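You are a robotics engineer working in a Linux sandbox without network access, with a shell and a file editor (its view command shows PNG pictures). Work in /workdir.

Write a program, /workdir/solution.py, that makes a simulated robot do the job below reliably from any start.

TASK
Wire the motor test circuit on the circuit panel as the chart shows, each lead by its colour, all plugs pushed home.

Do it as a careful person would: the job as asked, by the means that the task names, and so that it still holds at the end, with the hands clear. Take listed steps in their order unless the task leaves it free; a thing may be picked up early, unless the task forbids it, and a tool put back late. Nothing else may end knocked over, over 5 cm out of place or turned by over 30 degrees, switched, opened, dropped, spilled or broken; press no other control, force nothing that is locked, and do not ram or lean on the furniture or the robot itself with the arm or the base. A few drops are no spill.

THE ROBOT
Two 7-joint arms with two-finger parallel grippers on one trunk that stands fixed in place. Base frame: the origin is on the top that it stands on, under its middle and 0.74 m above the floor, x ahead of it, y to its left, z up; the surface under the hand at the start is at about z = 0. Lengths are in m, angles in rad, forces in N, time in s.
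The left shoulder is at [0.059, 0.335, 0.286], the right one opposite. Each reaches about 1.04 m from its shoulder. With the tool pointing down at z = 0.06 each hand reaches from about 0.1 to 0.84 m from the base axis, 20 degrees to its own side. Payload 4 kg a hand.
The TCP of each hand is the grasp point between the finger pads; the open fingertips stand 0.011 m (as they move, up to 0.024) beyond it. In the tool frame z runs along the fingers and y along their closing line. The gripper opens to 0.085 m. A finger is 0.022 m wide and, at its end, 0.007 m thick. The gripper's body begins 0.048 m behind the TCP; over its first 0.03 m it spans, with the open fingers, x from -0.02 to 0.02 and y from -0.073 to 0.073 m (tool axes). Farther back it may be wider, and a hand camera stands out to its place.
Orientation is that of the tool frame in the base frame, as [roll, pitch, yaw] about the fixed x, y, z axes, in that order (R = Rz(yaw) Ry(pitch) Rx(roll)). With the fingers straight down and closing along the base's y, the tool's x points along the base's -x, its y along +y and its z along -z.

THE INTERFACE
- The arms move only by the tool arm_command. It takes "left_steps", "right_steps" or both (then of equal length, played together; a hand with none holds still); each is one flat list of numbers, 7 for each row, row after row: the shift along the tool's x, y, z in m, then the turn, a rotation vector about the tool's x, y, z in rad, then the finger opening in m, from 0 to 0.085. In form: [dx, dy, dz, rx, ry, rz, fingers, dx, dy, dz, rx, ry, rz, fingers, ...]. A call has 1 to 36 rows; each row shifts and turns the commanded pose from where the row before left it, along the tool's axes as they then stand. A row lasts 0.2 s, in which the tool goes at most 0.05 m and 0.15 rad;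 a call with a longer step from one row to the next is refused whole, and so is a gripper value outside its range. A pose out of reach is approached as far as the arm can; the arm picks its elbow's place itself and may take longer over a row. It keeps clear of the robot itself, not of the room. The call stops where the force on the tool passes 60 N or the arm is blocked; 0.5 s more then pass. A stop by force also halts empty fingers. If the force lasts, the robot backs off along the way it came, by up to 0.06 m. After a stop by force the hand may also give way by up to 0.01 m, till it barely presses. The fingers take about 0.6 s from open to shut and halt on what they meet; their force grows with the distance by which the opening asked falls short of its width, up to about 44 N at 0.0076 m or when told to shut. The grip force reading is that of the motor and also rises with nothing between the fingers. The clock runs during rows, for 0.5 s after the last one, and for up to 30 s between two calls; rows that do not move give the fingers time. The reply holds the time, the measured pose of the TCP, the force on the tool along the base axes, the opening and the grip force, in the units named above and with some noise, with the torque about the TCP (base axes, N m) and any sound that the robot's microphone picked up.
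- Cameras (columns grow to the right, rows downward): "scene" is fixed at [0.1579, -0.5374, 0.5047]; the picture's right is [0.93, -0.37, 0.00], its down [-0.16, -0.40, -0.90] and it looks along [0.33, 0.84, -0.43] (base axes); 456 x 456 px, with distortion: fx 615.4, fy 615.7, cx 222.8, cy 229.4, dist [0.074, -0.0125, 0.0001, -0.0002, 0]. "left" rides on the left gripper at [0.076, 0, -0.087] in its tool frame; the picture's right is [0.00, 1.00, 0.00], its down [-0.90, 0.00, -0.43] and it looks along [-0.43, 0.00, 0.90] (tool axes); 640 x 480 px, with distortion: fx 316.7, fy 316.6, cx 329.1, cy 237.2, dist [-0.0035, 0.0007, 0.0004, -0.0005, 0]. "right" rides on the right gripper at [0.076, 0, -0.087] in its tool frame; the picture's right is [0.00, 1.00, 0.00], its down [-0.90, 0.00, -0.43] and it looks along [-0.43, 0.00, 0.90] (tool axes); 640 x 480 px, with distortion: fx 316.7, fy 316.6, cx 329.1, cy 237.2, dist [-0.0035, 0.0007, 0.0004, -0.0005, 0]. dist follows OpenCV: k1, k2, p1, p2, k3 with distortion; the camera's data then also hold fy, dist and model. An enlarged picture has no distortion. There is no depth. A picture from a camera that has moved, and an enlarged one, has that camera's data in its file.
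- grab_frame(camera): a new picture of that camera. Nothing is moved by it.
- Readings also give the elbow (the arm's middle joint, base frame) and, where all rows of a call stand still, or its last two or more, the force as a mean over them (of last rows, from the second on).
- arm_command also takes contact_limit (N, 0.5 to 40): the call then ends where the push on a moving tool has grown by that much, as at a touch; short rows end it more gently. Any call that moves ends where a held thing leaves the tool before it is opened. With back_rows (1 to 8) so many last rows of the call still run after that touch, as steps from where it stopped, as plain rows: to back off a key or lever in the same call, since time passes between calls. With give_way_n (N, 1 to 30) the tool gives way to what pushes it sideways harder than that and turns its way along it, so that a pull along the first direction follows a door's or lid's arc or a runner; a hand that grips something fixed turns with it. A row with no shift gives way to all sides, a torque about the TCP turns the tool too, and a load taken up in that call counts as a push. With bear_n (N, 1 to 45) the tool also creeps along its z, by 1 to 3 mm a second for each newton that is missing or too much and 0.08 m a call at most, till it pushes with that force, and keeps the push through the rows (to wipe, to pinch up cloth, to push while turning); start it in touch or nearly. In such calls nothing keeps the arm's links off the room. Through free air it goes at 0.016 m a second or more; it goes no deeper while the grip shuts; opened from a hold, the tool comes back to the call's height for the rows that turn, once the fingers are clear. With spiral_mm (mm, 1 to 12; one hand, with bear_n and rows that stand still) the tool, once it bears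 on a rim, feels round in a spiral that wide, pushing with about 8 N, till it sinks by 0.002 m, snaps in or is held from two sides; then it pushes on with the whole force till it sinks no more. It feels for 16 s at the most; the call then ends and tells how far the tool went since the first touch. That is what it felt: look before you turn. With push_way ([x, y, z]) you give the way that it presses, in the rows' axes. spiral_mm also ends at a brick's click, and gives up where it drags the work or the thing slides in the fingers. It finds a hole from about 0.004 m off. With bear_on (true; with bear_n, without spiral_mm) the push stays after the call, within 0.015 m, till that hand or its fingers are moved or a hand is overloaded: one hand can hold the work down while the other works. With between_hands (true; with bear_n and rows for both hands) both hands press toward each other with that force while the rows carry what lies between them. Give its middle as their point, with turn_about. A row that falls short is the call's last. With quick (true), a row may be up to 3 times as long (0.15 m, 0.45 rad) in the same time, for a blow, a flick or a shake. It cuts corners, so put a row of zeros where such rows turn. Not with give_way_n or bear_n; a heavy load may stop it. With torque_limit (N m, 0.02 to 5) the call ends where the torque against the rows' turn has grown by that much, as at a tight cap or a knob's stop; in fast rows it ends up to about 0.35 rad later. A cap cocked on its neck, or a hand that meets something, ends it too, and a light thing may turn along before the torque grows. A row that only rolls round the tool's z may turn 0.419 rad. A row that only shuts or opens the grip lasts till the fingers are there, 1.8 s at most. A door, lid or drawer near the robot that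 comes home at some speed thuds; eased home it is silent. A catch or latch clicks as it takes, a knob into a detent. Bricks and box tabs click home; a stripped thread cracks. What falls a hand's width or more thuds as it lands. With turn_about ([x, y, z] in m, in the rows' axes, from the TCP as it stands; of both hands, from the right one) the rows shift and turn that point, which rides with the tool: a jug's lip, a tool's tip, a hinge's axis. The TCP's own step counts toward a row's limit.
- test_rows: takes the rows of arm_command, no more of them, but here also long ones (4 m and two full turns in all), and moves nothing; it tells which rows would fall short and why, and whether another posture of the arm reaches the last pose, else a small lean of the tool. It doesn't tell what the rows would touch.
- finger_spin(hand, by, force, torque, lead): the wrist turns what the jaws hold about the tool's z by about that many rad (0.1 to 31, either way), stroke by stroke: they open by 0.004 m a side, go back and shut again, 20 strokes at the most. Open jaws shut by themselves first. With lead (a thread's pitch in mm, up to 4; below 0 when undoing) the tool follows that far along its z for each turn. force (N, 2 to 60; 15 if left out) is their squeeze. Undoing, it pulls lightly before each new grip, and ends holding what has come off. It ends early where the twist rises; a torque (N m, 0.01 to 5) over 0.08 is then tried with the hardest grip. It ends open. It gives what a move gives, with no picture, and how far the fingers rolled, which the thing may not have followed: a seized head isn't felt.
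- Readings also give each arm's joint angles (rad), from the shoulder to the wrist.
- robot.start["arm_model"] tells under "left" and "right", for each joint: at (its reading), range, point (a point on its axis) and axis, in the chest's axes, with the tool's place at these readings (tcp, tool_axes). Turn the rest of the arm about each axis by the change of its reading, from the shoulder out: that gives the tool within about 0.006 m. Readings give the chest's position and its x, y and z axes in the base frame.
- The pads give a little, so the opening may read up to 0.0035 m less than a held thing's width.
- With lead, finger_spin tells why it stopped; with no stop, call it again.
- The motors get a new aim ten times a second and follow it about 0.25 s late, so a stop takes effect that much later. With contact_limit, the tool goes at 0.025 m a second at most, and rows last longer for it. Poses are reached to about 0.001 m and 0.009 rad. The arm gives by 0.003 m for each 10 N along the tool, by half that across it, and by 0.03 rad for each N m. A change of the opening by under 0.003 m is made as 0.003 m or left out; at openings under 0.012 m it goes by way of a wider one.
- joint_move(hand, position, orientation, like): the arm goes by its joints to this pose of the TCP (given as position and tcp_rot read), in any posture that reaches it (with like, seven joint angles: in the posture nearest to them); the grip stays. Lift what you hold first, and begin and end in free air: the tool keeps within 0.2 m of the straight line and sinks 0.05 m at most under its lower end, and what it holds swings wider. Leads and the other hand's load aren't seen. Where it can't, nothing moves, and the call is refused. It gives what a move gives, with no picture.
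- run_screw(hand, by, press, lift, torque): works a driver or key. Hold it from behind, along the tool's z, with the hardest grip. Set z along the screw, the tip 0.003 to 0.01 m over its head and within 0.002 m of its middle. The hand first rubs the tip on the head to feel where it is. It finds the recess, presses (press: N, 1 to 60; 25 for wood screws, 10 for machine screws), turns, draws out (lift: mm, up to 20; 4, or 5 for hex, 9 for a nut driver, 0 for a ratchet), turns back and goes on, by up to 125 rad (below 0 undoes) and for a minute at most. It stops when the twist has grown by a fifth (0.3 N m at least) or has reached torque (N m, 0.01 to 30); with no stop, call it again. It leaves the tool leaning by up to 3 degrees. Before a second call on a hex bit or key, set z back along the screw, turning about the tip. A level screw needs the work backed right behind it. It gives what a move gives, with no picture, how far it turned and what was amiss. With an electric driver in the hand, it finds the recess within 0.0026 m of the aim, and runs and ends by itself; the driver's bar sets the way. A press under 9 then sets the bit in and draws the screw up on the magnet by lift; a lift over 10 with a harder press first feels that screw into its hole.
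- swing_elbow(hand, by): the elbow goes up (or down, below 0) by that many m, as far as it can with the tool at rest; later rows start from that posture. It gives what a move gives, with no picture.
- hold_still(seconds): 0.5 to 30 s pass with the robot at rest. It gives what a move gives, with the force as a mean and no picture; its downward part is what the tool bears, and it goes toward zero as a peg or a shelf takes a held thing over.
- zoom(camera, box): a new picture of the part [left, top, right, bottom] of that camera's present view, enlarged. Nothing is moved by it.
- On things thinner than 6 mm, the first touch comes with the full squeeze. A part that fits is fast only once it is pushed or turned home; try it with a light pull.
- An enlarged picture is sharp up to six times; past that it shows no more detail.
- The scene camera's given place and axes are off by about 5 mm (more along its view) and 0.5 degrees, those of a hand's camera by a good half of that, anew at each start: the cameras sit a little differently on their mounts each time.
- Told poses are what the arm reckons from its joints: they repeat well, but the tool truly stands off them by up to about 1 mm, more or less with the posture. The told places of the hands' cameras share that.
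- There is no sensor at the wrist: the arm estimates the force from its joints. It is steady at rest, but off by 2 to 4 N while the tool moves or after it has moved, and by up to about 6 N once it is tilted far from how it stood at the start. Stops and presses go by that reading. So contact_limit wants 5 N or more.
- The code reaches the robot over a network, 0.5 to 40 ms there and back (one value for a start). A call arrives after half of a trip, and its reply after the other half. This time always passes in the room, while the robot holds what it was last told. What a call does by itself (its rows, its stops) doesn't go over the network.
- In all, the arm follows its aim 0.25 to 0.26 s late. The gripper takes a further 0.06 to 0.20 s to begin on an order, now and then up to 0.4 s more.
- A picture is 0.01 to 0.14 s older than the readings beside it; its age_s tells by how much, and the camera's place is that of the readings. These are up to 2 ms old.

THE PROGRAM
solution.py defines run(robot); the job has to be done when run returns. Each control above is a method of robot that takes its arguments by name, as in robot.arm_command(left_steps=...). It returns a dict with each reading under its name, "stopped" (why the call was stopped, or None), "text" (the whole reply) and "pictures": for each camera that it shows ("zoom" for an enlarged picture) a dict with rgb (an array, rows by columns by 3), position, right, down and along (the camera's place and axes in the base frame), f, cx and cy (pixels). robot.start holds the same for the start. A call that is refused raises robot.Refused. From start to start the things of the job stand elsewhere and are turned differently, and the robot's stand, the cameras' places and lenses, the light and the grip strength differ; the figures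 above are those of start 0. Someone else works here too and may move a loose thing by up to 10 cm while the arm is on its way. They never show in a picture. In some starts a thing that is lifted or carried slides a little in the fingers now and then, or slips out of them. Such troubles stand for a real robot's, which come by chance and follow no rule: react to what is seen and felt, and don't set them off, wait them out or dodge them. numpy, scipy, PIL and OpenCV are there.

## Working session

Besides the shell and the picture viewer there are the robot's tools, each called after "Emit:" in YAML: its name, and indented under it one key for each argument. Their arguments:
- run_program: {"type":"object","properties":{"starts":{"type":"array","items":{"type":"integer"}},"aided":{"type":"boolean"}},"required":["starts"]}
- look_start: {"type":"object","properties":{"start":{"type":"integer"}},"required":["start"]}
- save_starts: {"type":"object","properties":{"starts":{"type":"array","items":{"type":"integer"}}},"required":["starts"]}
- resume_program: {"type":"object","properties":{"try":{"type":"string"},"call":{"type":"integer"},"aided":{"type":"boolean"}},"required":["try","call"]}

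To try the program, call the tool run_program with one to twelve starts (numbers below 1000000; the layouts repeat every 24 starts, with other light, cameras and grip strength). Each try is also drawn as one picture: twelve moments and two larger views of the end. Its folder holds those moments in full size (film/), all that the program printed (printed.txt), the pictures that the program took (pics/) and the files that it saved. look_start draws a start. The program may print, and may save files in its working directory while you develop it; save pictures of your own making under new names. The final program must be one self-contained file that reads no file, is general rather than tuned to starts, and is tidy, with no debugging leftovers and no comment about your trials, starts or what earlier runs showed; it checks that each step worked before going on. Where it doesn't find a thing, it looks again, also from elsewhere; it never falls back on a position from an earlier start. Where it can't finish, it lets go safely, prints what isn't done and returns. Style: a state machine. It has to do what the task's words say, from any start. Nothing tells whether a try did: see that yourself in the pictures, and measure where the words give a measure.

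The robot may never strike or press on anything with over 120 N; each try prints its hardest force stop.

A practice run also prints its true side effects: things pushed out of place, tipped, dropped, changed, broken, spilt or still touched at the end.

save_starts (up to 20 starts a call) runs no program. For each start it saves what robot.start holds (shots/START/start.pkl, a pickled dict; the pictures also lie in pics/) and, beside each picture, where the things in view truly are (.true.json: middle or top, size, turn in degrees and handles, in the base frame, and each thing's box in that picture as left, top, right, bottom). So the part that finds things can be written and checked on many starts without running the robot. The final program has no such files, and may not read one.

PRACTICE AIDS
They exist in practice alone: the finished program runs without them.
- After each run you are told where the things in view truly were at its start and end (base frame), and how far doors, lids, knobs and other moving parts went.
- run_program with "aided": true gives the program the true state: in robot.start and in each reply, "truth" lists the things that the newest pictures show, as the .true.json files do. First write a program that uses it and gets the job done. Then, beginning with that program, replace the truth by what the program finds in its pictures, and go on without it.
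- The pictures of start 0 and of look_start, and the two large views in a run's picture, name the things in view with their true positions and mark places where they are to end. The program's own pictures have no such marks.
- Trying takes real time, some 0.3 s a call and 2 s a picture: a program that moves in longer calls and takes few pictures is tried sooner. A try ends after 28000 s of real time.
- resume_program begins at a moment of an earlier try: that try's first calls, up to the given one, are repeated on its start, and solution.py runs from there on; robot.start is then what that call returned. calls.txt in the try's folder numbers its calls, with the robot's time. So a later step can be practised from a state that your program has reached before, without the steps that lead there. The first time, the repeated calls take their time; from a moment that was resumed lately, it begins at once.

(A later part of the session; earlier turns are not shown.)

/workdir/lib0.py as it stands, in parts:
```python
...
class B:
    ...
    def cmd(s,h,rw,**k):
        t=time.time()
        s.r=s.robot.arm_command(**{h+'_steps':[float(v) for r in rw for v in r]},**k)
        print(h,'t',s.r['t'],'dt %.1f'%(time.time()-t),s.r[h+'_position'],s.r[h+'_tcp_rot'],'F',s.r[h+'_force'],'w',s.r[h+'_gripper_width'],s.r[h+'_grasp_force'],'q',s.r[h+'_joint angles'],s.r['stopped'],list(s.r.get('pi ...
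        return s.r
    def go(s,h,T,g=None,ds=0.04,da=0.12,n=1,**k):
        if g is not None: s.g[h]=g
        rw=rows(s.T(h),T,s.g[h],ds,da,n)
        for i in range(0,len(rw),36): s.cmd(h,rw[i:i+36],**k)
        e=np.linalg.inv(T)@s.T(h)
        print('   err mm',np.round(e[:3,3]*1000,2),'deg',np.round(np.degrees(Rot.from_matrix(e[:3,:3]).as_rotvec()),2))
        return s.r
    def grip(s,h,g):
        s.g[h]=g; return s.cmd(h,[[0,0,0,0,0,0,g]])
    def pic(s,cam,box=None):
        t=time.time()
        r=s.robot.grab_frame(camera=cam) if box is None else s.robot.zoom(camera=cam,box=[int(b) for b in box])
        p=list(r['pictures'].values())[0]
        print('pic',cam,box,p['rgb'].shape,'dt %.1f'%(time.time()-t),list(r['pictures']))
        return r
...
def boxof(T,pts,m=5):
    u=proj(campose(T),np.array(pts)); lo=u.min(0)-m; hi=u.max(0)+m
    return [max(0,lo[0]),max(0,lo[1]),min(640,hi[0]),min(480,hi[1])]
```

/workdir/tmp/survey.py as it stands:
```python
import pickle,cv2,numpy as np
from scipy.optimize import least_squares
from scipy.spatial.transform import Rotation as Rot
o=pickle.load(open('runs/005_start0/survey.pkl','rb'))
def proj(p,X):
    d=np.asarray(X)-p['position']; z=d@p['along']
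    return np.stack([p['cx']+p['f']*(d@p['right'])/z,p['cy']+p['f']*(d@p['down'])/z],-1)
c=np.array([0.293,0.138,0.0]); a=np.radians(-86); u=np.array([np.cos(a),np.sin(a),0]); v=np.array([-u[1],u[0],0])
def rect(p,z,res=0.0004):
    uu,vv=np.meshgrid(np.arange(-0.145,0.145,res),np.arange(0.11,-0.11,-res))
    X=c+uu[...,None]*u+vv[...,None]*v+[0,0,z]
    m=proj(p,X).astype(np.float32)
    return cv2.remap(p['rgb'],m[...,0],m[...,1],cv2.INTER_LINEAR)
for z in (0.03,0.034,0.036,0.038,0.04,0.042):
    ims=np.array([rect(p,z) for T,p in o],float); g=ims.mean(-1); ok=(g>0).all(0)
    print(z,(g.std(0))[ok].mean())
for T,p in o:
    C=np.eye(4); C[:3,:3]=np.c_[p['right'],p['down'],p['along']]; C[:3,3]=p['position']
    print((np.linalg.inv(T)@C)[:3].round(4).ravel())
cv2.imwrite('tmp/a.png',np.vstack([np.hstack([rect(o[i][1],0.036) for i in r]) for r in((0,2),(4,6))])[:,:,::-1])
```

View /workdir/tmp/a.png

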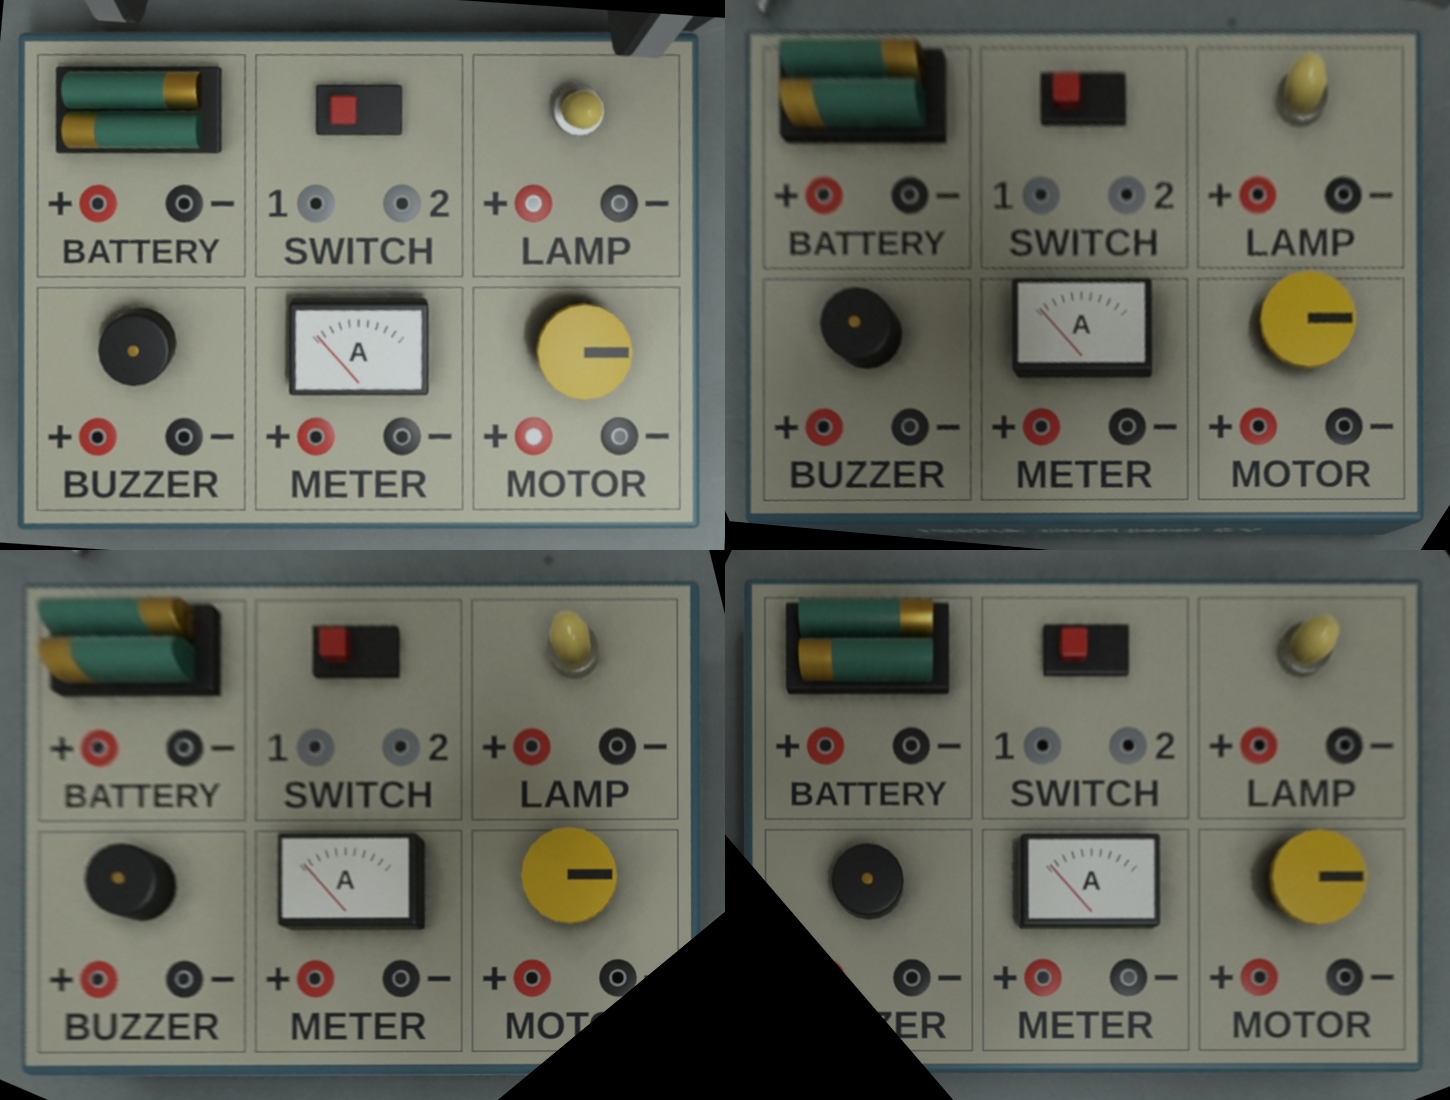

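```bash
cd /workdir; cat >> tmp/survey.py <<'E'
from scipy import ndimage as ni
S=[(uu+du,vv) for vv in (0.029,-0.065) for uu in(-0.087,0,0.087) for du in(-0.017,0.017)]
obs=[]
for k,(T,p) in enumerate(o):
    res=0.0001
    for j,(su,sv) in enumerate(S):
        uu,vv=np.meshgrid(np.arange(-130,131)*res+su,np.arange(-130,131)*res+sv)
        X=c+uu[...,None]*u+vv[...,None]*v+[0,0,0.036]
        m=proj(p,X).astype(np.float32)
        if m[...,0].min()<0 or m[...,0].max()>639 or m[...,1].min()<0 or m[...,1].max()>479: continue
        im=cv2.remap(p['rgb'],m[...,0],m[...,1],cv2.INTER_LINEAR).astype(float)
        bg=np.median(im.reshape(-1,3),0); d=np.linalg.norm(im/bg-1,axis=-1); d2=np.linalg.norm(im/im.sum(-1,keepdims=True)-bg/bg.sum(),axis=-1)*8+d
        mk=ni.binary_fill_holes(d2>0.5*np.median(d2[100:160,100:160]))
        mk=ni.binary_opening(mk,iterations=25)
        l,n=ni.label(mk); 
        if l[130,130]==0: continue
        mk=l==l[130,130]; r=np.sqrt(mk.sum()/np.pi)*res
        if abs(r-0.0075)>0.0007: continue
        obs.append((k,j,proj(p,X[mk].mean(0))))
print(len(obs))
def run(useT):
  def res(x):
    P=x[6:].reshape(12,3); out=[]
    for k,j,px in obs:
        T,p=o[k]
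        C=np.eye(4); C[:3,:3]=np.c_[p['right'],p['down'],p['along']]; C[:3,3]=p['position']
        if useT:
            CAM=np.eye(4); CAM[:3,:3]=np.array([[0,1,0],[-0.9026,0,-0.4304],[-0.4304,0,0.9026]]).T; CAM[:3,3]=[0.076,0,-0.0866]; C=T@CAM
        D=np.eye(4); D[:3,:3]=Rot.from_rotvec(x[:3]).as_matrix(); D[:3,3]=x[3:6]; C=C@D
        q=dict(p,position=C[:3,3],right=C[:3,0],down=C[:3,1],along=C[:3,2])
        out+=list(proj(q,P[j])-px)
    return np.array(out)
  x0=np.r_[np.zeros(6),np.array([c+a*u+b*v+[0,0,.036] for a,b in S]).ravel()]
  s=least_squares(res,x0); print('rms',np.sqrt(np.mean(s.fun**2)),np.degrees(s.x[:3]),s.x[3:6]*1000)
  P=s.x[6:].reshape(12,3)-c; print(np.c_[P@u,P@v,P[:,2]].round(4)*1000)
  for k in range(7): print(k,np.array([s.fun[2*i:2*i+2] for i,ob in enumerate(obs) if ob[0]==k]).mean(0).round(2),end=' ')
  print()
run(0);run(1)
E
python3 tmp/survey.py | tail -32
```

```text
 -8.000e-04  9.000e-04  5.000e-04 -4.313e-01  9.022e-01 -8.680e-02]
[-3.000e-04 -9.025e-01 -4.308e-01  7.630e-02  1.000e+00 -6.000e-04
  4.000e-04  1.000e-03 -6.000e-04 -4.307e-01  9.025e-01 -8.640e-02]
77
rms 0.2726811344029356 [-0.27784863 -0.39870339  0.56732415] [ 0.77277114  0.86676338 -1.60031764]
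[[-103.3   32.4   40. ]
 [ -69.4   32.1   39.9]
 [ -17.4   31.6   39.6]
 [  16.7   31.3   39.6]
 [  68.9   30.6   39.7]
 [ 102.9   30.2   39.9]
 [-104.4  -59.6   40. ]
 [ -70.4  -60.    39.9]
 [ -18.3  -60.6   39.9]
 [  15.7  -60.9   39.9]
 [  67.9  -61.5   40. ]
 [ 101.7  -61.9   40.1]]
0 [-0.4   0.08] 1 [-0.18 -0.04] 2 [ 0.12 -0.23] 3 [0.13 0.42] 4 [-0.1  0. ] 5 [0.19 0.06] 6 [ 0.41 -0.26] 
rms 0.3651953852934264 [-0.32491028 -0.52121611  0.80734026] [ 1.18444908  0.40356415 -1.98543034]
[[-102.6   31.9   40.8]
 [ -68.7   31.5   40.6]
 [ -16.8   30.8   40.2]
 [  17.2   30.2   40.2]
 [  69.4   29.4   40.2]
 [ 103.4   28.8   40.2]
 [-104.   -59.8   40.8]
 [ -70.2  -60.3   40.6]
 [ -18.2  -61.3   40.5]
 [  15.8  -61.8   40.4]
 [  67.9  -62.6   40.5]
 [ 101.7  -63.2   40.6]]
0 [-0.55  0.19] 1 [-0.31 -0.06] 2 [ 0.45 -0.29] 3 [-0.02  0.12] 4 [0.09 0.01] 5 [-0.2   0.17] 6 [ 0.7  -0.17] 
```

```bash
cd /workdir; cat > exp3.py <<'E'
def run(robot):
    b=B(robot)
    p=robot.start['pictures']['scene']
    al=p['along']*np.cos(.12)-p['down']*np.sin(.12); dn=p['down']*np.cos(.12)+p['along']*np.sin(.12); rt=p['right']
    out=[]
    P=p['position']+0.62*al+0.06*dn
    for x,g in ((-rt,0.011),(al,0.011),(al,0.022),(al,0.04),(al,0.085)):
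        b.go('right',mk(P,dn,x),g=g,n=4); b.go('right',mk(P,dn,x),g=g,n=4)
        u=proj(p,P-0.07*dn)
        r=b.pic('scene',[u[0]-125,u[1]-125,u[0]+125,u[1]+125]); out.append((b.T('right'),r['pictures']['zoom']))
        r=b.pic('right')
    pickle.dump(out,open('grip.pkl','wb'))
E
cat lib0.py exp3.py > solution.py
```

```text
(no output)
```

Emit:
run_program:
  starts: [0]

```text
start 0: the program ran to its end; ended at 17 s after 20 calls; force stops 0; side effects: none; picture: runs/006_start0/film.png
truly, at the start (base frame, m): red patch lead middle [0.373, 0.61, 0.002]; red plug middle [0.269, 0.573, 0.006], turned -62.0 degrees; red plug middle [0.285, 0.543, 0.006], turned -62.0 degrees; yellow patch lead middle [0.402, 0.413, 0.002]; yellow plug middle [0.31, 0.442, 0.006], turned -122.0 degrees; yellow plug middle [0.291, 0.414, 0.006], turned -122.0 degrees; blue patch lead middle [0.555, 0.382, 0.002]; blue plug middle [0.446, 0.398, 0.006], turned -90.0 degrees; blue plug middle [0.446, 0.364, 0.006], turned -90.0 degrees; green patch lead middle [0.561, 0.294, 0.002]; green plug middle [0.458, 0.329, 0.006], turned -103.0 degrees; green plug middle [0.45, 0.296, 0.006], turned -103.0 degrees; wiring chart middle [0.597, 0.049, 0.133], turned -92.0 degrees; circuit panel middle [0.293, 0.138, 0.028], turned -86.0 degrees
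truly, at the end (base frame, m): red patch lead middle [0.373, 0.61, 0.002]; red plug middle [0.269, 0.573, 0.006], turned -62.0 degrees; red plug middle [0.285, 0.543, 0.006], turned -62.0 degrees; yellow patch lead middle [0.402, 0.413, 0.002]; yellow plug middle [0.31, 0.442, 0.006], turned -122.0 degrees; yellow plug middle [0.291, 0.414, 0.006], turned -122.0 degrees; blue patch lead middle [0.555, 0.382, 0.002]; blue plug middle [0.446, 0.398, 0.006], turned -90.0 degrees; blue plug middle [0.446, 0.364, 0.006], turned -90.0 degrees; green patch lead middle [0.561, 0.294, 0.002]; green plug middle [0.458, 0.329, 0.006], turned -103.0 degrees; green plug middle [0.45, 0.296, 0.006], turned -103.0 degrees; circuit panel middle [0.293, 0.138, 0.028], turned -86.0 degrees; wiring chart middle [0.597, 0.049, 0.133], turned -92.0 degrees
2, 0.327, 1.197] F [-1.6, -0.1, -0.6] w 0.0108 0.1 q [1.18, 0.634, 0.56, 1.279, -0.157, 1.597, 0.552] None []
   err mm [0.95 0.58 0.3 ] deg [-0.09 -0.16 -0.2 ]
right t 7.6 dt 0.7 [0.3678, -0.0093, 0.2508] [-3.142, 0.325, 1.195] F [-1.8, -0.5, -0.8] w 0.0108 0.1 q [1.18, 0.63, 0.56, 1.281, -0.157, 1.597, 0.552] None []
   err mm [-0.46  0.49 -0.39] deg [-0.05 -0.04 -0.09]
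pic scene [np.float64(97.7797382138047), np.float64(20.08428398479279), np.float64(347.7797382138047), np.float64(270.0842839847928)] (456, 456, 3) dt 0.4 ['zoom']
pic right None (480, 640, 3) dt 1.2 ['right']
right t 9.2 dt 0.7 [0.3673, -0.009, 0.2507] [3.142, 0.325, 1.187] F [-1.4, -0.7, -1.2] w 0.0216 0.0 q [1.18, 0.632, 0.562, 1.281, -0.159, 1.599, 0.543] None []
   err mm [-0.34 -0.09 -0.33] deg [ 0.14 -0.04  0.34]
right t 10.6 dt 0.6 [0.3674, -0.0089, 0.2503] [-3.141, 0.324, 1.196] F [-0.7, -1.0, -0.6] w 0.0216 0.0 q [1.18, 0.63, 0.56, 1.283, -0.155, 1.595, 0.55] None []
   err mm [-0.09 -0.03  0.01] deg [-0.02  0.01 -0.14]
pic scene [np.float64(97.7797382138047), np.float64(20.08428398479279), np.float64(347.7797382138047), np.float64(270.0842839847928)] (456, 456, 3) dt 0.4 ['zoom']
pic right None (480, 640, 3) dt 0.5 ['right']
right t 12.4 dt 0.7 [0.3674, -0.009, 0.2491] [-3.141, 0.324, 1.196] F [-1.1, -1.1, -0.2] w 0.0396 0.0 q [1.18, 0.63, 0.559, 1.285, -0.157, 1.592, 0.55] None []
   err mm [0.21 0.   1.18] deg [-0.02  0.01 -0.14]
right t 13.7 dt 0.7 [0.3675, -0.0089, 0.2511] [-3.141, 0.324, 1.196] F [0.3, -1.7, -0.6] w 0.0396 0.0 q [1.18, 0.628, 0.559, 1.281, -0.155, 1.597, 0.548] None []
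   err mm [-0.31  0.06 -0.76] deg [-0.02  0.01 -0.14]
pic scene [np.float64(97.7797382138047), np.float64(20.08428398479279), np.float64(347.7797382138047), np.float64(270.0842839847928)] (456, 456, 3) dt 0.4 ['zoom']
pic right None (480, 640, 3) dt 0.5 ['right']
right t 15.5 dt 0.8 [0.3675, -0.0089, 0.2504] [-3.141, 0.325, 1.188] F [0.6, -2.5, 0.4] w 0.0847 0.0 q [1.178, 0.63, 0.559, 1.281, -0.157, 1.597, 0.543] None []
   err mm [-0.08  0.06 -0.09] deg [ 0.13 -0.04  0.29]
right t 16.9 dt 0.6 [0.3674, -0.0089, 0.2504] [-3.141, 0.325, 1.188] F [0.5, -2.5, 0.5] w 0.0847 0.0 q [1.178, 0.63, 0.559, 1.281, -0.157, 1.597, 0.543] None []
   err mm [-0.12 -0.03 -0.08] deg [ 0.13 -0.04  0.29]
pic scene [np.float64(97.7797382138047), np.float64(20.08428398479279), np.float64(347.7797382138047), np.float64(270.0842839847928)] (456, 456, 3) dt 0.4 ['zoom']
pic right None (480, 640, 3) dt 0.7 ['right']
```

```bash
cd /workdir; python3 - <<'E'
import pickle,cv2,numpy as np
from lib0 import *
o=pickle.load(open('runs/006_start0/grip.pkl','rb'))
ims=[]
for k,(T,p) in enumerate(o[:4]):
    res=0.0004
    a,z=np.meshgrid(np.arange(-0.11,0.11,res),np.arange(-0.2,0.04,res))
    X=T[:3,3]+a[...,None]*T[:3,0 if k==0 else 1]+z[...,None]*T[:3,2]
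    m=proj(p,X).astype(np.float32); im=cv2.remap(p['rgb'],m[...,0],m[...,1],cv2.INTER_LINEAR)
    im=(255*(im/255.)**0.6).astype(np.uint8)
    for t in np.arange(-0.1,0.101,0.02):
        x=int(round((t+0.11)/res)); im[::4,x]=(255,0,0); cv2.putText(im,'%d'%round(t*1000),(x+2,595),0,0.4,(255,0,0))
    for t in np.arange(-0.18,0.03,0.02):
        y=int(round((t+0.2)/res)); im[y,::4]=(255,0,0); cv2.putText(im,'%d'%round(t*1000),(2,y-2),0,0.4,(255,0,0))
    ims.append(im)
cv2.imwrite('tmp/a.png',np.vstack([np.hstack(ims[:2]),np.hstack(ims[2:])])[:,:,::-1])
E
```

```text
(no output)
```

View /workdir/tmp/a.png

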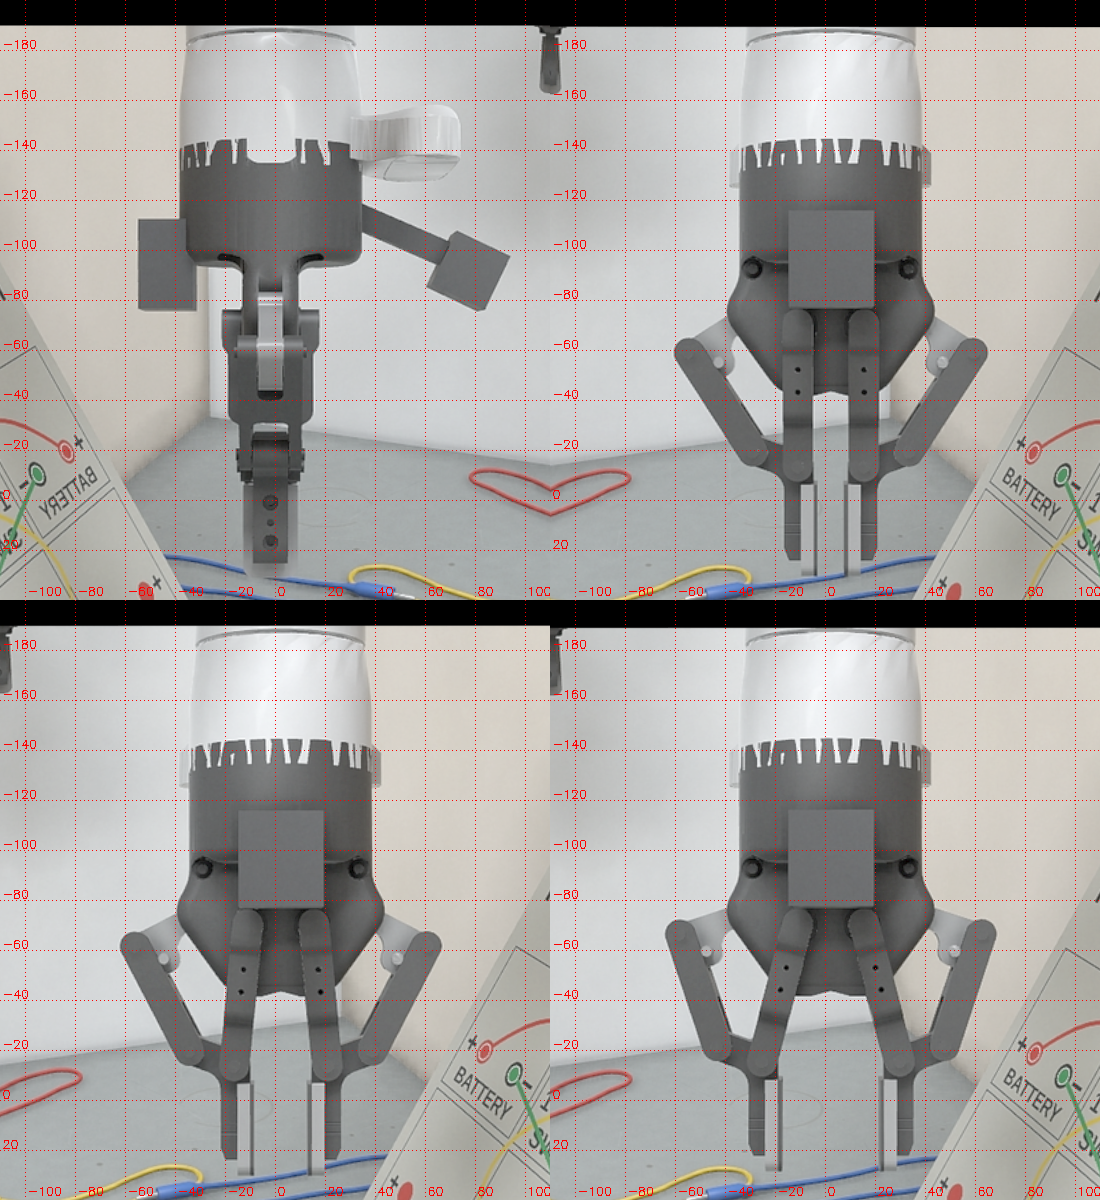

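```bash
cd /workdir; cat > exp4.py <<'E'
def run(robot):
    b=B(robot)
    d=np.array([np.cos(np.radians(-152)),np.sin(np.radians(-152)),0]); c=np.array([0.285,0.543,0.0055]); Z=np.array([0,0,1.])
    P=c+0.0125*d
    b.go('right',mk([0.3,-0.05,0.25],[0,0.5,-1],[0,1,0]),g=0.024)
    b.go('left',mk(P+[0,0,0.06],-Z,d),g=0.024); b.pic('left')
    b.go('left',mk(P+[0,0,0.025],-Z,d),ds=0.02)
    r=b.go('left',mk(P+[0,0,0.013],-Z,d),ds=0.002,contact_limit=6); print(r['text'])
    T=b.T('left'); T[2,3]+=0.002; b.go('left',T); b.pic('left')
    r=b.grip('left',0); b.pic('left')
    T[2,3]+=0.1; r=b.go('left',T,ds=0.02); b.pic('left'); b.pic('scene',[0,100,240,340])
    print([ (t['name'],t['centre'],t.get('tilt')) for t in r['truth'] if 'red' in t['name']])
    be=np.radians(25); al=np.radians(20)
    H=np.array([0.36,0.40,0.16]); zl=np.array([0,-np.sin(be),-np.cos(be)]); dl=np.array([0,np.cos(be),-np.sin(be)])
    TL=mk(H,zl,dl); r=b.go('left',TL,ds=0.03); b.pic('left'); b.pic('scene',[0,60,280,340])
    TL=b.T('left'); H=TL[:3,3]; dl=TL[:3,0]; zl=TL[:3,2]
    zr=np.cos(al)*dl+np.sin(al)*zl; xr=np.sin(al)*dl-np.cos(al)*zl
    tip=H+0.0195*zl-(0.013+0.011*np.sin(al))*dl
    TR=mk(tip-0.024*zr,zr,xr); T0=TR.copy(); T0[:3,3]-=0.06*zr
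    b.go('right',T0); b.pic('right'); b.pic('left')
    print(robot.test_rows(right_steps=[0,0,0.06,0,0,0,0.024]))
    r=b.go('right',TR,ds=0.01); b.pic('right'); b.pic('left'); b.pic('scene',[0,60,280,340])
    r=b.grip('right',0); print(r['text']); b.pic('right')
    r=b.grip('left',0.024); print(r['text'])
    T=b.T('left'); T[:3,3]-=0.06*zl; b.go('left',T,ds=0.02); b.pic('right'); b.pic('left'); b.pic('scene',[0,60,280,340])
E
cat lib0.py exp4.py > solution.py
cat > tmp/sheet.py <<'E'
import sys,glob,cv2,numpy as np,os
# sheet.py run [cols] [from] [to] [scale]
d=glob.glob(f'runs/{sys.argv[1]}*')[0]; cols=int(sys.argv[2]) if len(sys.argv)>2 else 4
lo=int(sys.argv[3]) if len(sys.argv)>3 else 1; hi=int(sys.argv[4]) if len(sys.argv)>4 else 99999
sc=float(sys.argv[5]) if len(sys.argv)>5 else 0.7
fs=sorted(glob.glob(d+'/pics/*.png'),key=lambda f:int(os.path.basename(f).split('_')[0]))
fs=[f for f in fs if lo<=int(os.path.basename(f).split('_')[0])<=hi]
ims=[]
for f in fs:
    i=cv2.imread(f); c=np.zeros((480,640,3),np.uint8); h,w=i.shape[:2]; k=min(640/w,480/h); i=cv2.resize(i,None,fx=k,fy=k); c[:i.shape[0],:i.shape[1]]=i[:480,:640]
    c=cv2.resize(c,None,fx=sc,fy=sc,interpolation=cv2.INTER_AREA); cv2.putText(c,os.path.basename(f)[:-4],(4,18),0,0.6,(255,0,255),2); ims.append(c)
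while len(ims)%cols: ims.append(np.zeros_like(ims[0]))
cv2.imwrite('tmp/a.png',np.vstack([np.hstack(ims[i:i+cols]) for i in range(0,len(ims),cols)])); print(len(fs))
E
```

```text
(no output)
```

Emit:
run_program:
  starts: [0]
  aided: true

```text
start 0: the program ran to its end; ended at 26 s after 30 calls; force stops 0; side effects: cp red b is still touched; picture: runs/007_start0/film.png
truly, at the start (base frame, m): red patch lead middle [0.373, 0.61, 0.002]; red plug middle [0.269, 0.573, 0.006], turned -62.0 degrees; red plug middle [0.285, 0.543, 0.006], turned -62.0 degrees; yellow patch lead middle [0.402, 0.413, 0.002]; yellow plug middle [0.31, 0.442, 0.006], turned -122.0 degrees; yellow plug middle [0.291, 0.414, 0.006], turned -122.0 degrees; blue patch lead middle [0.555, 0.382, 0.002]; blue plug middle [0.446, 0.398, 0.006], turned -90.0 degrees; blue plug middle [0.446, 0.364, 0.006], turned -90.0 degrees; green patch lead middle [0.561, 0.294, 0.002]; green plug middle [0.458, 0.329, 0.006], turned -103.0 degrees; green plug middle [0.45, 0.296, 0.006], turned -103.0 degrees; wiring chart middle [0.597, 0.049, 0.133], turned -92.0 degrees; circuit panel middle [0.293, 0.138, 0.028], turned -86.0 degrees
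truly, at the end (base frame, m): red patch lead middle [0.362, 0.344, 0.056]; red plug middle [0.327, 0.48, 0.006], turned -159.0 degrees; red plug middle [0.359, 0.38, 0.146], turned -179.0 degrees; yellow patch lead middle [0.402, 0.413, 0.002]; yellow plug middle [0.31, 0.442, 0.006], turned -122.0 degrees; yellow plug middle [0.291, 0.414, 0.006], turned -122.0 degrees; blue patch lead middle [0.555, 0.382, 0.002]; blue plug middle [0.446, 0.398, 0.006], turned -90.0 degrees; blue plug middle [0.446, 0.364, 0.006], turned -90.0 degrees; green patch lead middle [0.561, 0.294, 0.002]; green plug middle [0.458, 0.329, 0.006], turned -103.0 degrees; green plug middle [0.45, 0.296, 0.006], turned -103.0 degrees; circuit panel middle [0.293, 0.138, 0.028], turned -86.0 degrees; wiring chart middle [0.597, 0.049, 0.133], turned -92.0 degrees
ene [0, 60, 280, 340] (456, 456, 3) dt 0.4 ['zoom']
right t 23.6 dt 1.8 [0.3592, 0.3598, 0.1661] [3.138, -0.791, 1.572] F [-1.6, -5.6, 2.0] w 0.0112 43.8 q [0.951, 0.82, -0.094, 1.403, -0.988, 0.4, 1.41] None []
t: 23.6
left_position: [0.3598, 0.4007, 0.1598]
left_tcp_rot: [3.138, 0.435, 1.573]
left_force: [-0.1, 5.9, -1.7]
left_mean force: [0.08, 4.34, -0.63]
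left_wrist_torque: [-0.63, 0.17, 0.32]
left_gripper_width: 0.0112
left_grasp_force: 43.8
left_joint angles: [-0.62, 0.375, -0.03, 2.051, -0.417, 1.005, -0.705]
left_elbow: [0.1818, 0.424, 0.677]
right_position: [0.3592, 0.3598, 0.1661]
right_tcp_rot: [3.138, -0.791, 1.572]
right_force: [-1.6, -5.6, 2.0]
right_mean force: [-1.62, -3.3, 0.99]
right_wrist_torque: [0.37, -0.02, -0.27]
right_gripper_width: 0.0112
right_grasp_force: 43.8
right_joint angles: [0.951, 0.82, -0.094, 1.403, -0.988, 0.4, 1.41]
right_elbow: [0.2431, -0.0831, 0.5731]
right joints allow a turn about the tool's z of: [4.538, -3.316]
chest position: [-0.0002, 0.0001, 0.286]
chest axes: [[1.0, 0.0, 0.0], [0.0, 1.0, 0.0], [0.0, 0.0, 1.0]]
pic right None (480, 640, 3) dt 0.8 ['right']
left t 24.5 dt 1.0 [0.3594, 0.4001, 0.1595] [3.138, 0.435, 1.573] F [0.2, 3.5, 0.4] w 0.0244 0.1 q [-0.618, 0.374, -0.03, 2.054, -0.417, 1.004, -0.705] None []
t: 24.5
left_position: [0.3594, 0.4001, 0.1595]
left_tcp_rot: [3.138, 0.435, 1.573]
left_force: [0.2, 3.5, 0.4]
left_mean force: [0.0, 4.42, -0.32]
left_wrist_torque: [-0.4, 0.31, 0.27]
left_gripper_width: 0.0244
left_grasp_force: 0.1
left_joint angles: [-0.618, 0.374, -0.03, 2.054, -0.417, 1.004, -0.705]
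left_elbow: [0.182, 0.423, 0.6779]
right_position: [0.3588, 0.3595, 0.1655]
right_tcp_rot: [3.138, -0.789, 1.572]
right_force: [1.2, -2.0, -0.1]
right_mean force: [0.12, -3.62, 0.77]
right_wrist_torque: [0.27, 0.2, -0.03]
right_gripper_width: 0.0112
right_grasp_force: 44.2
right_joint angles: [0.951, 0.82, -0.094, 1.403, -0.988, 0.398, 1.41]
right_elbow: [0.2431, -0.0831, 0.5731]
left joints allow a turn about the tool's z of: [5.76, -3.316]
chest position: [-0.0002, 0.0001, 0.286]
chest axes: [[1.0, 0.0, 0.0], [0.0, 1.0, 0.0], [0.0, 0.0, 1.0]]
left t 25.7 dt 1.4 [0.3596, 0.4262, 0.2148] [3.136, 0.433, 1.573] F [0.0, 1.5, -0.1] w 0.0244 0.0 q [-0.649, 0.3, 0.003, 1.927, -0.37, 1.206, -0.737] None []
   err mm [ 0.36  0.38 -1.15] deg [-0.11  0.11  0.  ]
pic right None (480, 640, 3) dt 0.7 ['right']
pic left None (480, 640, 3) dt 0.5 ['left']
pic scene [0, 60, 280, 340] (456, 456, 3) dt 0.5 ['zoom']
```

```bash
cd /workdir; python3 tmp/sheet.py 007; grep -v -E "^(pic|left_|right_|chest|t:)" runs/007_start0/printed.txt | cut -c1-330
```

```text
16
right t 3.4 dt 1.7 [0.3, -0.0503, 0.2499] [3.14, -0.466, 1.574] F [-0.8, -0.9, -0.5] w 0.0244 0.0 q [0.689, 0.044, 0.171, 2.136, -0.583, 0.806, 1.433] None []
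   err mm [-0.31  0.   -0.04] deg [-0.01  0.13 -0.16]
left t 5.6 dt 1.2 [0.2734, 0.5376, 0.0651] [-3.14, -0.003, -2.648] F [0.1, 0.9, 0.5] w 0.0235 0.0 q [-0.463, 0.459, 0.41, 2.325, -0.438, 0.431, -2.398] None []
   err mm [0.28 0.68 0.4 ] deg [ 0.09  0.17 -0.28]
left t 6.6 dt 0.5 [0.2744, 0.5368, 0.03] [3.136, 0.002, -2.658] F [0.9, 1.4, 0.7] w 0.0235 0.1 q [-0.55, 0.559, 0.288, 2.353, -0.545, 0.286, -2.304] None []
   err mm [-0.23 -0.5   0.5 ] deg [-0.32 -0.12  0.29]
left t 8.2 dt 0.8 [0.2747, 0.5376, 0.0239] [-3.142, 0.005, -2.653] F [0.6, 1.2, 1.4] w 0.0235 0.2 q [-0.583, 0.576, 0.253, 2.356, -0.569, 0.258, -2.281] stopped in row 5 (left hand): the force on the tool changed by as much as was asked; the commanded pose now lies on the row's line, as far along as the tool got []
   err mm [-0.87  0.07 -5.4 ] deg [-0.02 -0.29  0.01]
left joints allow a turn about the tool's z of: [6.283, -1.571]
stopped in row 5 (left hand): the force on the tool changed by as much as was asked; the commanded pose now lies on the row's line, as far along as the tool got
left t 9.0 dt 0.4 [0.2749, 0.5374, 0.0259] [-3.142, 0.007, -2.653] F [0.8, 1.2, 0.6] w 0.0235 0.1 q [-0.578, 0.569, 0.26, 2.356, -0.565, 0.265, -2.285] None []
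   err mm [-0.08 -0.27  0.  ] deg [ 0.   -0.11 -0.  ]
left t 10.2 dt 1.1 [0.2749, 0.5374, 0.0259] [-3.142, 0.007, -2.653] F [0.7, 1.1, 0.6] w 0.0112 43.7 q [-0.579, 0.569, 0.26, 2.356, -0.565, 0.265, -2.285] None []
left t 11.9 dt 2.0 [0.2745, 0.5379, 0.1268] [-3.141, -0.002, -2.651] F [1.6, 0.1, -0.6] w 0.0112 43.4 q [-0.291, 0.3, 0.595, 2.255, -0.274, 0.654, -2.546] None []
   err mm [ 0.03  0.36 -0.9 ] deg [ 0.06  0.4  -0.11]
[('red patch lead', [0.373, 0.597, 0.042], None), ('red plug', [0.266, 0.577, 0.006], 90), ('red plug', [0.285, 0.543, 0.106], 91)]
left t 16.1 dt 6.4 [0.3599, 0.3997, 0.1601] [3.138, 0.435, 1.569] F [-0.2, 3.9, -0.3] w 0.0112 43.5 q [-0.616, 0.374, -0.03, 2.051, -0.415, 1.007, -0.707] None []
   err mm [-0.31 -0.1   0.04] deg [-0.16  0.08  0.09]
right t 19.5 dt 3.3 [0.3607, 0.3167, 0.21] [3.133, -0.783, 1.574] F [-0.1, -1.7, 0.4] w 0.0244 0.1 q [0.923, 0.688, -0.061, 1.504, -0.972, 0.459, 1.401] None []
   err mm [ 0.77  0.99 -0.92] deg [-0.22 -0.21 -0.01]
{'stopped': None, 'text': 'every row is in reach', 'every row is in reach': '', 'truth': [{'name': 'red patch lead', 'centre': [0.363, 0.344, 0.057], 'corners': [[0.366, 0.29, 0.038], [0.369, 0.292, 0.027], [0.336, 0.458, 0.006], [0.336, 0.458, 0.006]], 'top_z': 0.161}, {'name': 'red plug', 'centre': [0.327, 0.48, 0.006], 'size'
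right t 21.6 dt 1.7 [0.3589, 0.3595, 0.1664] [3.138, -0.789, 1.572] F [-0.5, -3.1, 1.8] w 0.0244 0.1 q [0.951, 0.819, -0.093, 1.403, -0.988, 0.4, 1.41] None []
   err mm [ 0.13 -0.97  0.17] deg [-0.01  0.13  0.07]
right t 23.6 dt 1.8 [0.3592, 0.3598, 0.1661] [3.138, -0.791, 1.572] F [-1.6, -5.6, 2.0] w 0.0112 43.8 q [0.951, 0.82, -0.094, 1.403, -0.988, 0.4, 1.41] None []
right joints allow a turn about the tool's z of: [4.538, -3.316]
left t 24.5 dt 1.0 [0.3594, 0.4001, 0.1595] [3.138, 0.435, 1.573] F [0.2, 3.5, 0.4] w 0.0244 0.1 q [-0.618, 0.374, -0.03, 2.054, -0.417, 1.004, -0.705] None []
left joints allow a turn about the tool's z of: [5.76, -3.316]
left t 25.7 dt 1.4 [0.3596, 0.4262, 0.2148] [3.136, 0.433, 1.573] F [0.0, 1.5, -0.1] w 0.0244 0.0 q [-0.649, 0.3, 0.003, 1.927, -0.37, 1.206, -0.737] None []
   err mm [ 0.36  0.38 -1.15] deg [-0.11  0.11  0.  ]
```

View /workdir/tmp/a.png

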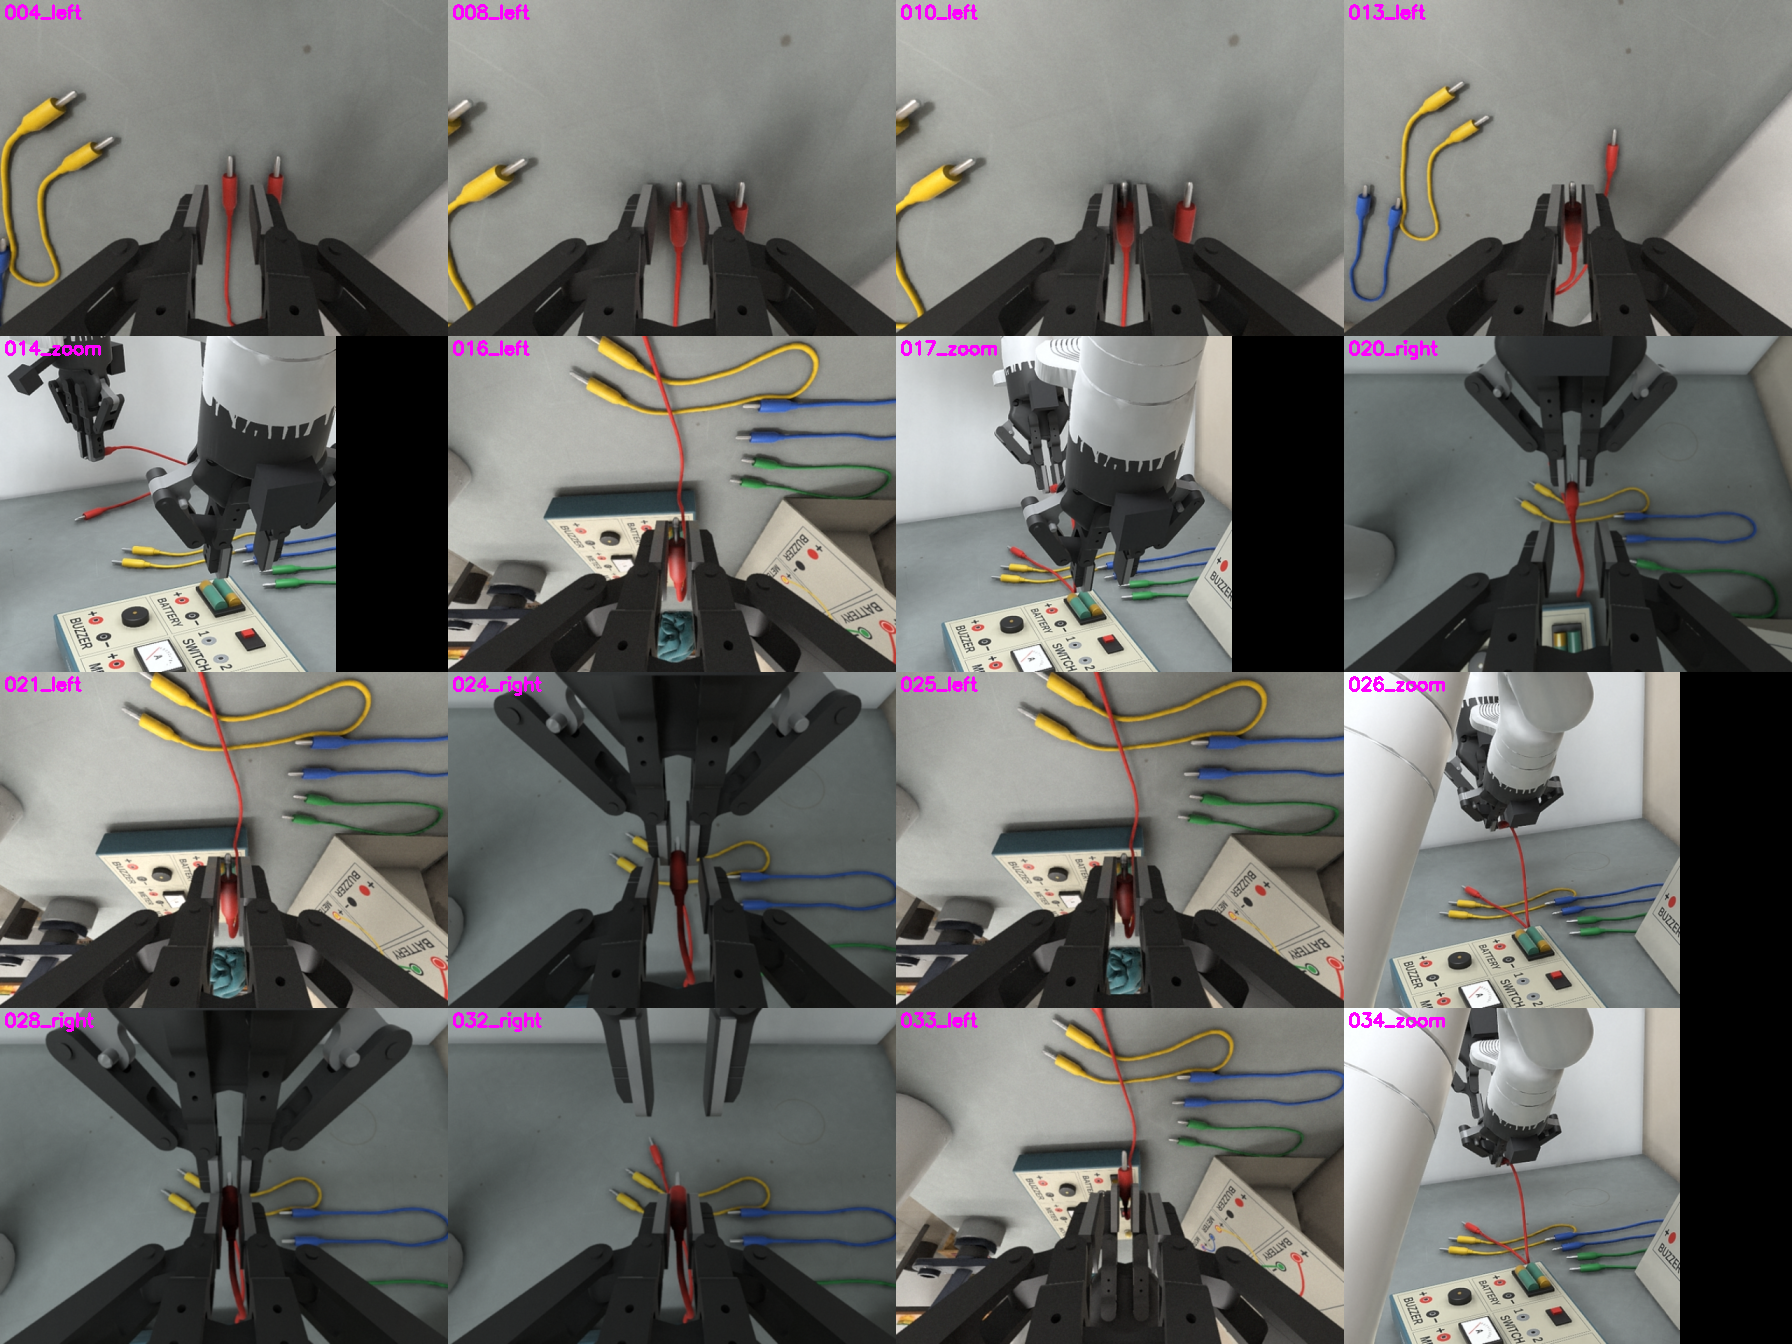

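```bash
cd /workdir; cat > exp5.py <<'E'
def run(robot):
    b=B(robot); b.r=robot.hold_still(seconds=0.5); Z=np.array([0,0,1.])
    c=np.array([0.293,0.138,0.04]); a=np.radians(-86); u=np.array([np.cos(a),np.sin(a),0]); v=np.array([-u[1],u[0],0])
    S=c-0.1033*u+0.0324*v
    al=np.radians(20); ax=np.array([np.sin(al),0,np.cos(al)]); tip=np.array([0,0,0.024])+0.0298*ax
    def at(P,az):
        T=mk(P,-Z*np.cos(al)-az*np.sin(al),az); T[:3,3]=P-T[:3,:3]@tip; return T
    def side(pt,r=0.04):
        b.pic('left',boxof(b.T('left'),[pt+[r,0,r],pt-[r,0,r],pt+[r,0,-r],pt+[-r,0,r]]))
    b.go('left',mk([0.34,0.47,0.12],[0,-0.5,-1],[0,1,0]),g=0.085)
    b.go('left',mk([0.34,0.47,0.10],[0,-0.3,-1],[0,-1,0.0])@np.diag([1,1,1,1]) if 0 else mk([0.34,0.47,0.10],[0,-0.6,-1],[0,1,0]))
    b.go('right',at(S+[0,0,0.05],-v),ds=0.03); b.pic('right'); b.pic('left'); b.pic('scene')
    b.go('right',at(S+[0,0,0.004],-v),ds=0.01); b.go('right',at(S+[0,0,0.004],-v)); b.pic('right',[260,180,400,300]); side(S+[0,0,.02])
    r=b.go('right',at(S-[0,0,0.02],-v),ds=0.002,contact_limit=6); print((b.T('right')@np.r_[tip,1])[:3]-S); b.pic('right',[260,180,400,300]); side(S+[0,0,.02])
    r=b.cmd('right',[[0,0,0,0,0,0,0]]*3,bear_n=25,spiral_mm=3,push_way=list(ax)); print(r['text']); print((b.T('right')@np.r_[tip,1])[:3]-S); b.pic('right',[260,180,400,300]); side(S+[0,0,.02])
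    print([t for t in r['truth'] if 'red plug' in t['name'] or 'panel' in t['name']])
    r=b.grip('right',0.02); print(r['text'])
    T=b.T('right'); T[:3,3]-=0.08*T[:3,2]; b.go('right',T,ds=0.02);  b.pic('right'); side(S+[0,0,.02]); b.pic('left'); r=b.pic('scene')
    print([t for t in r['truth'] if 'red' in t['name'] or 'panel' in t['name']])
E
cat lib0.py exp5.py > solution.py
```

```text
(no output)
```

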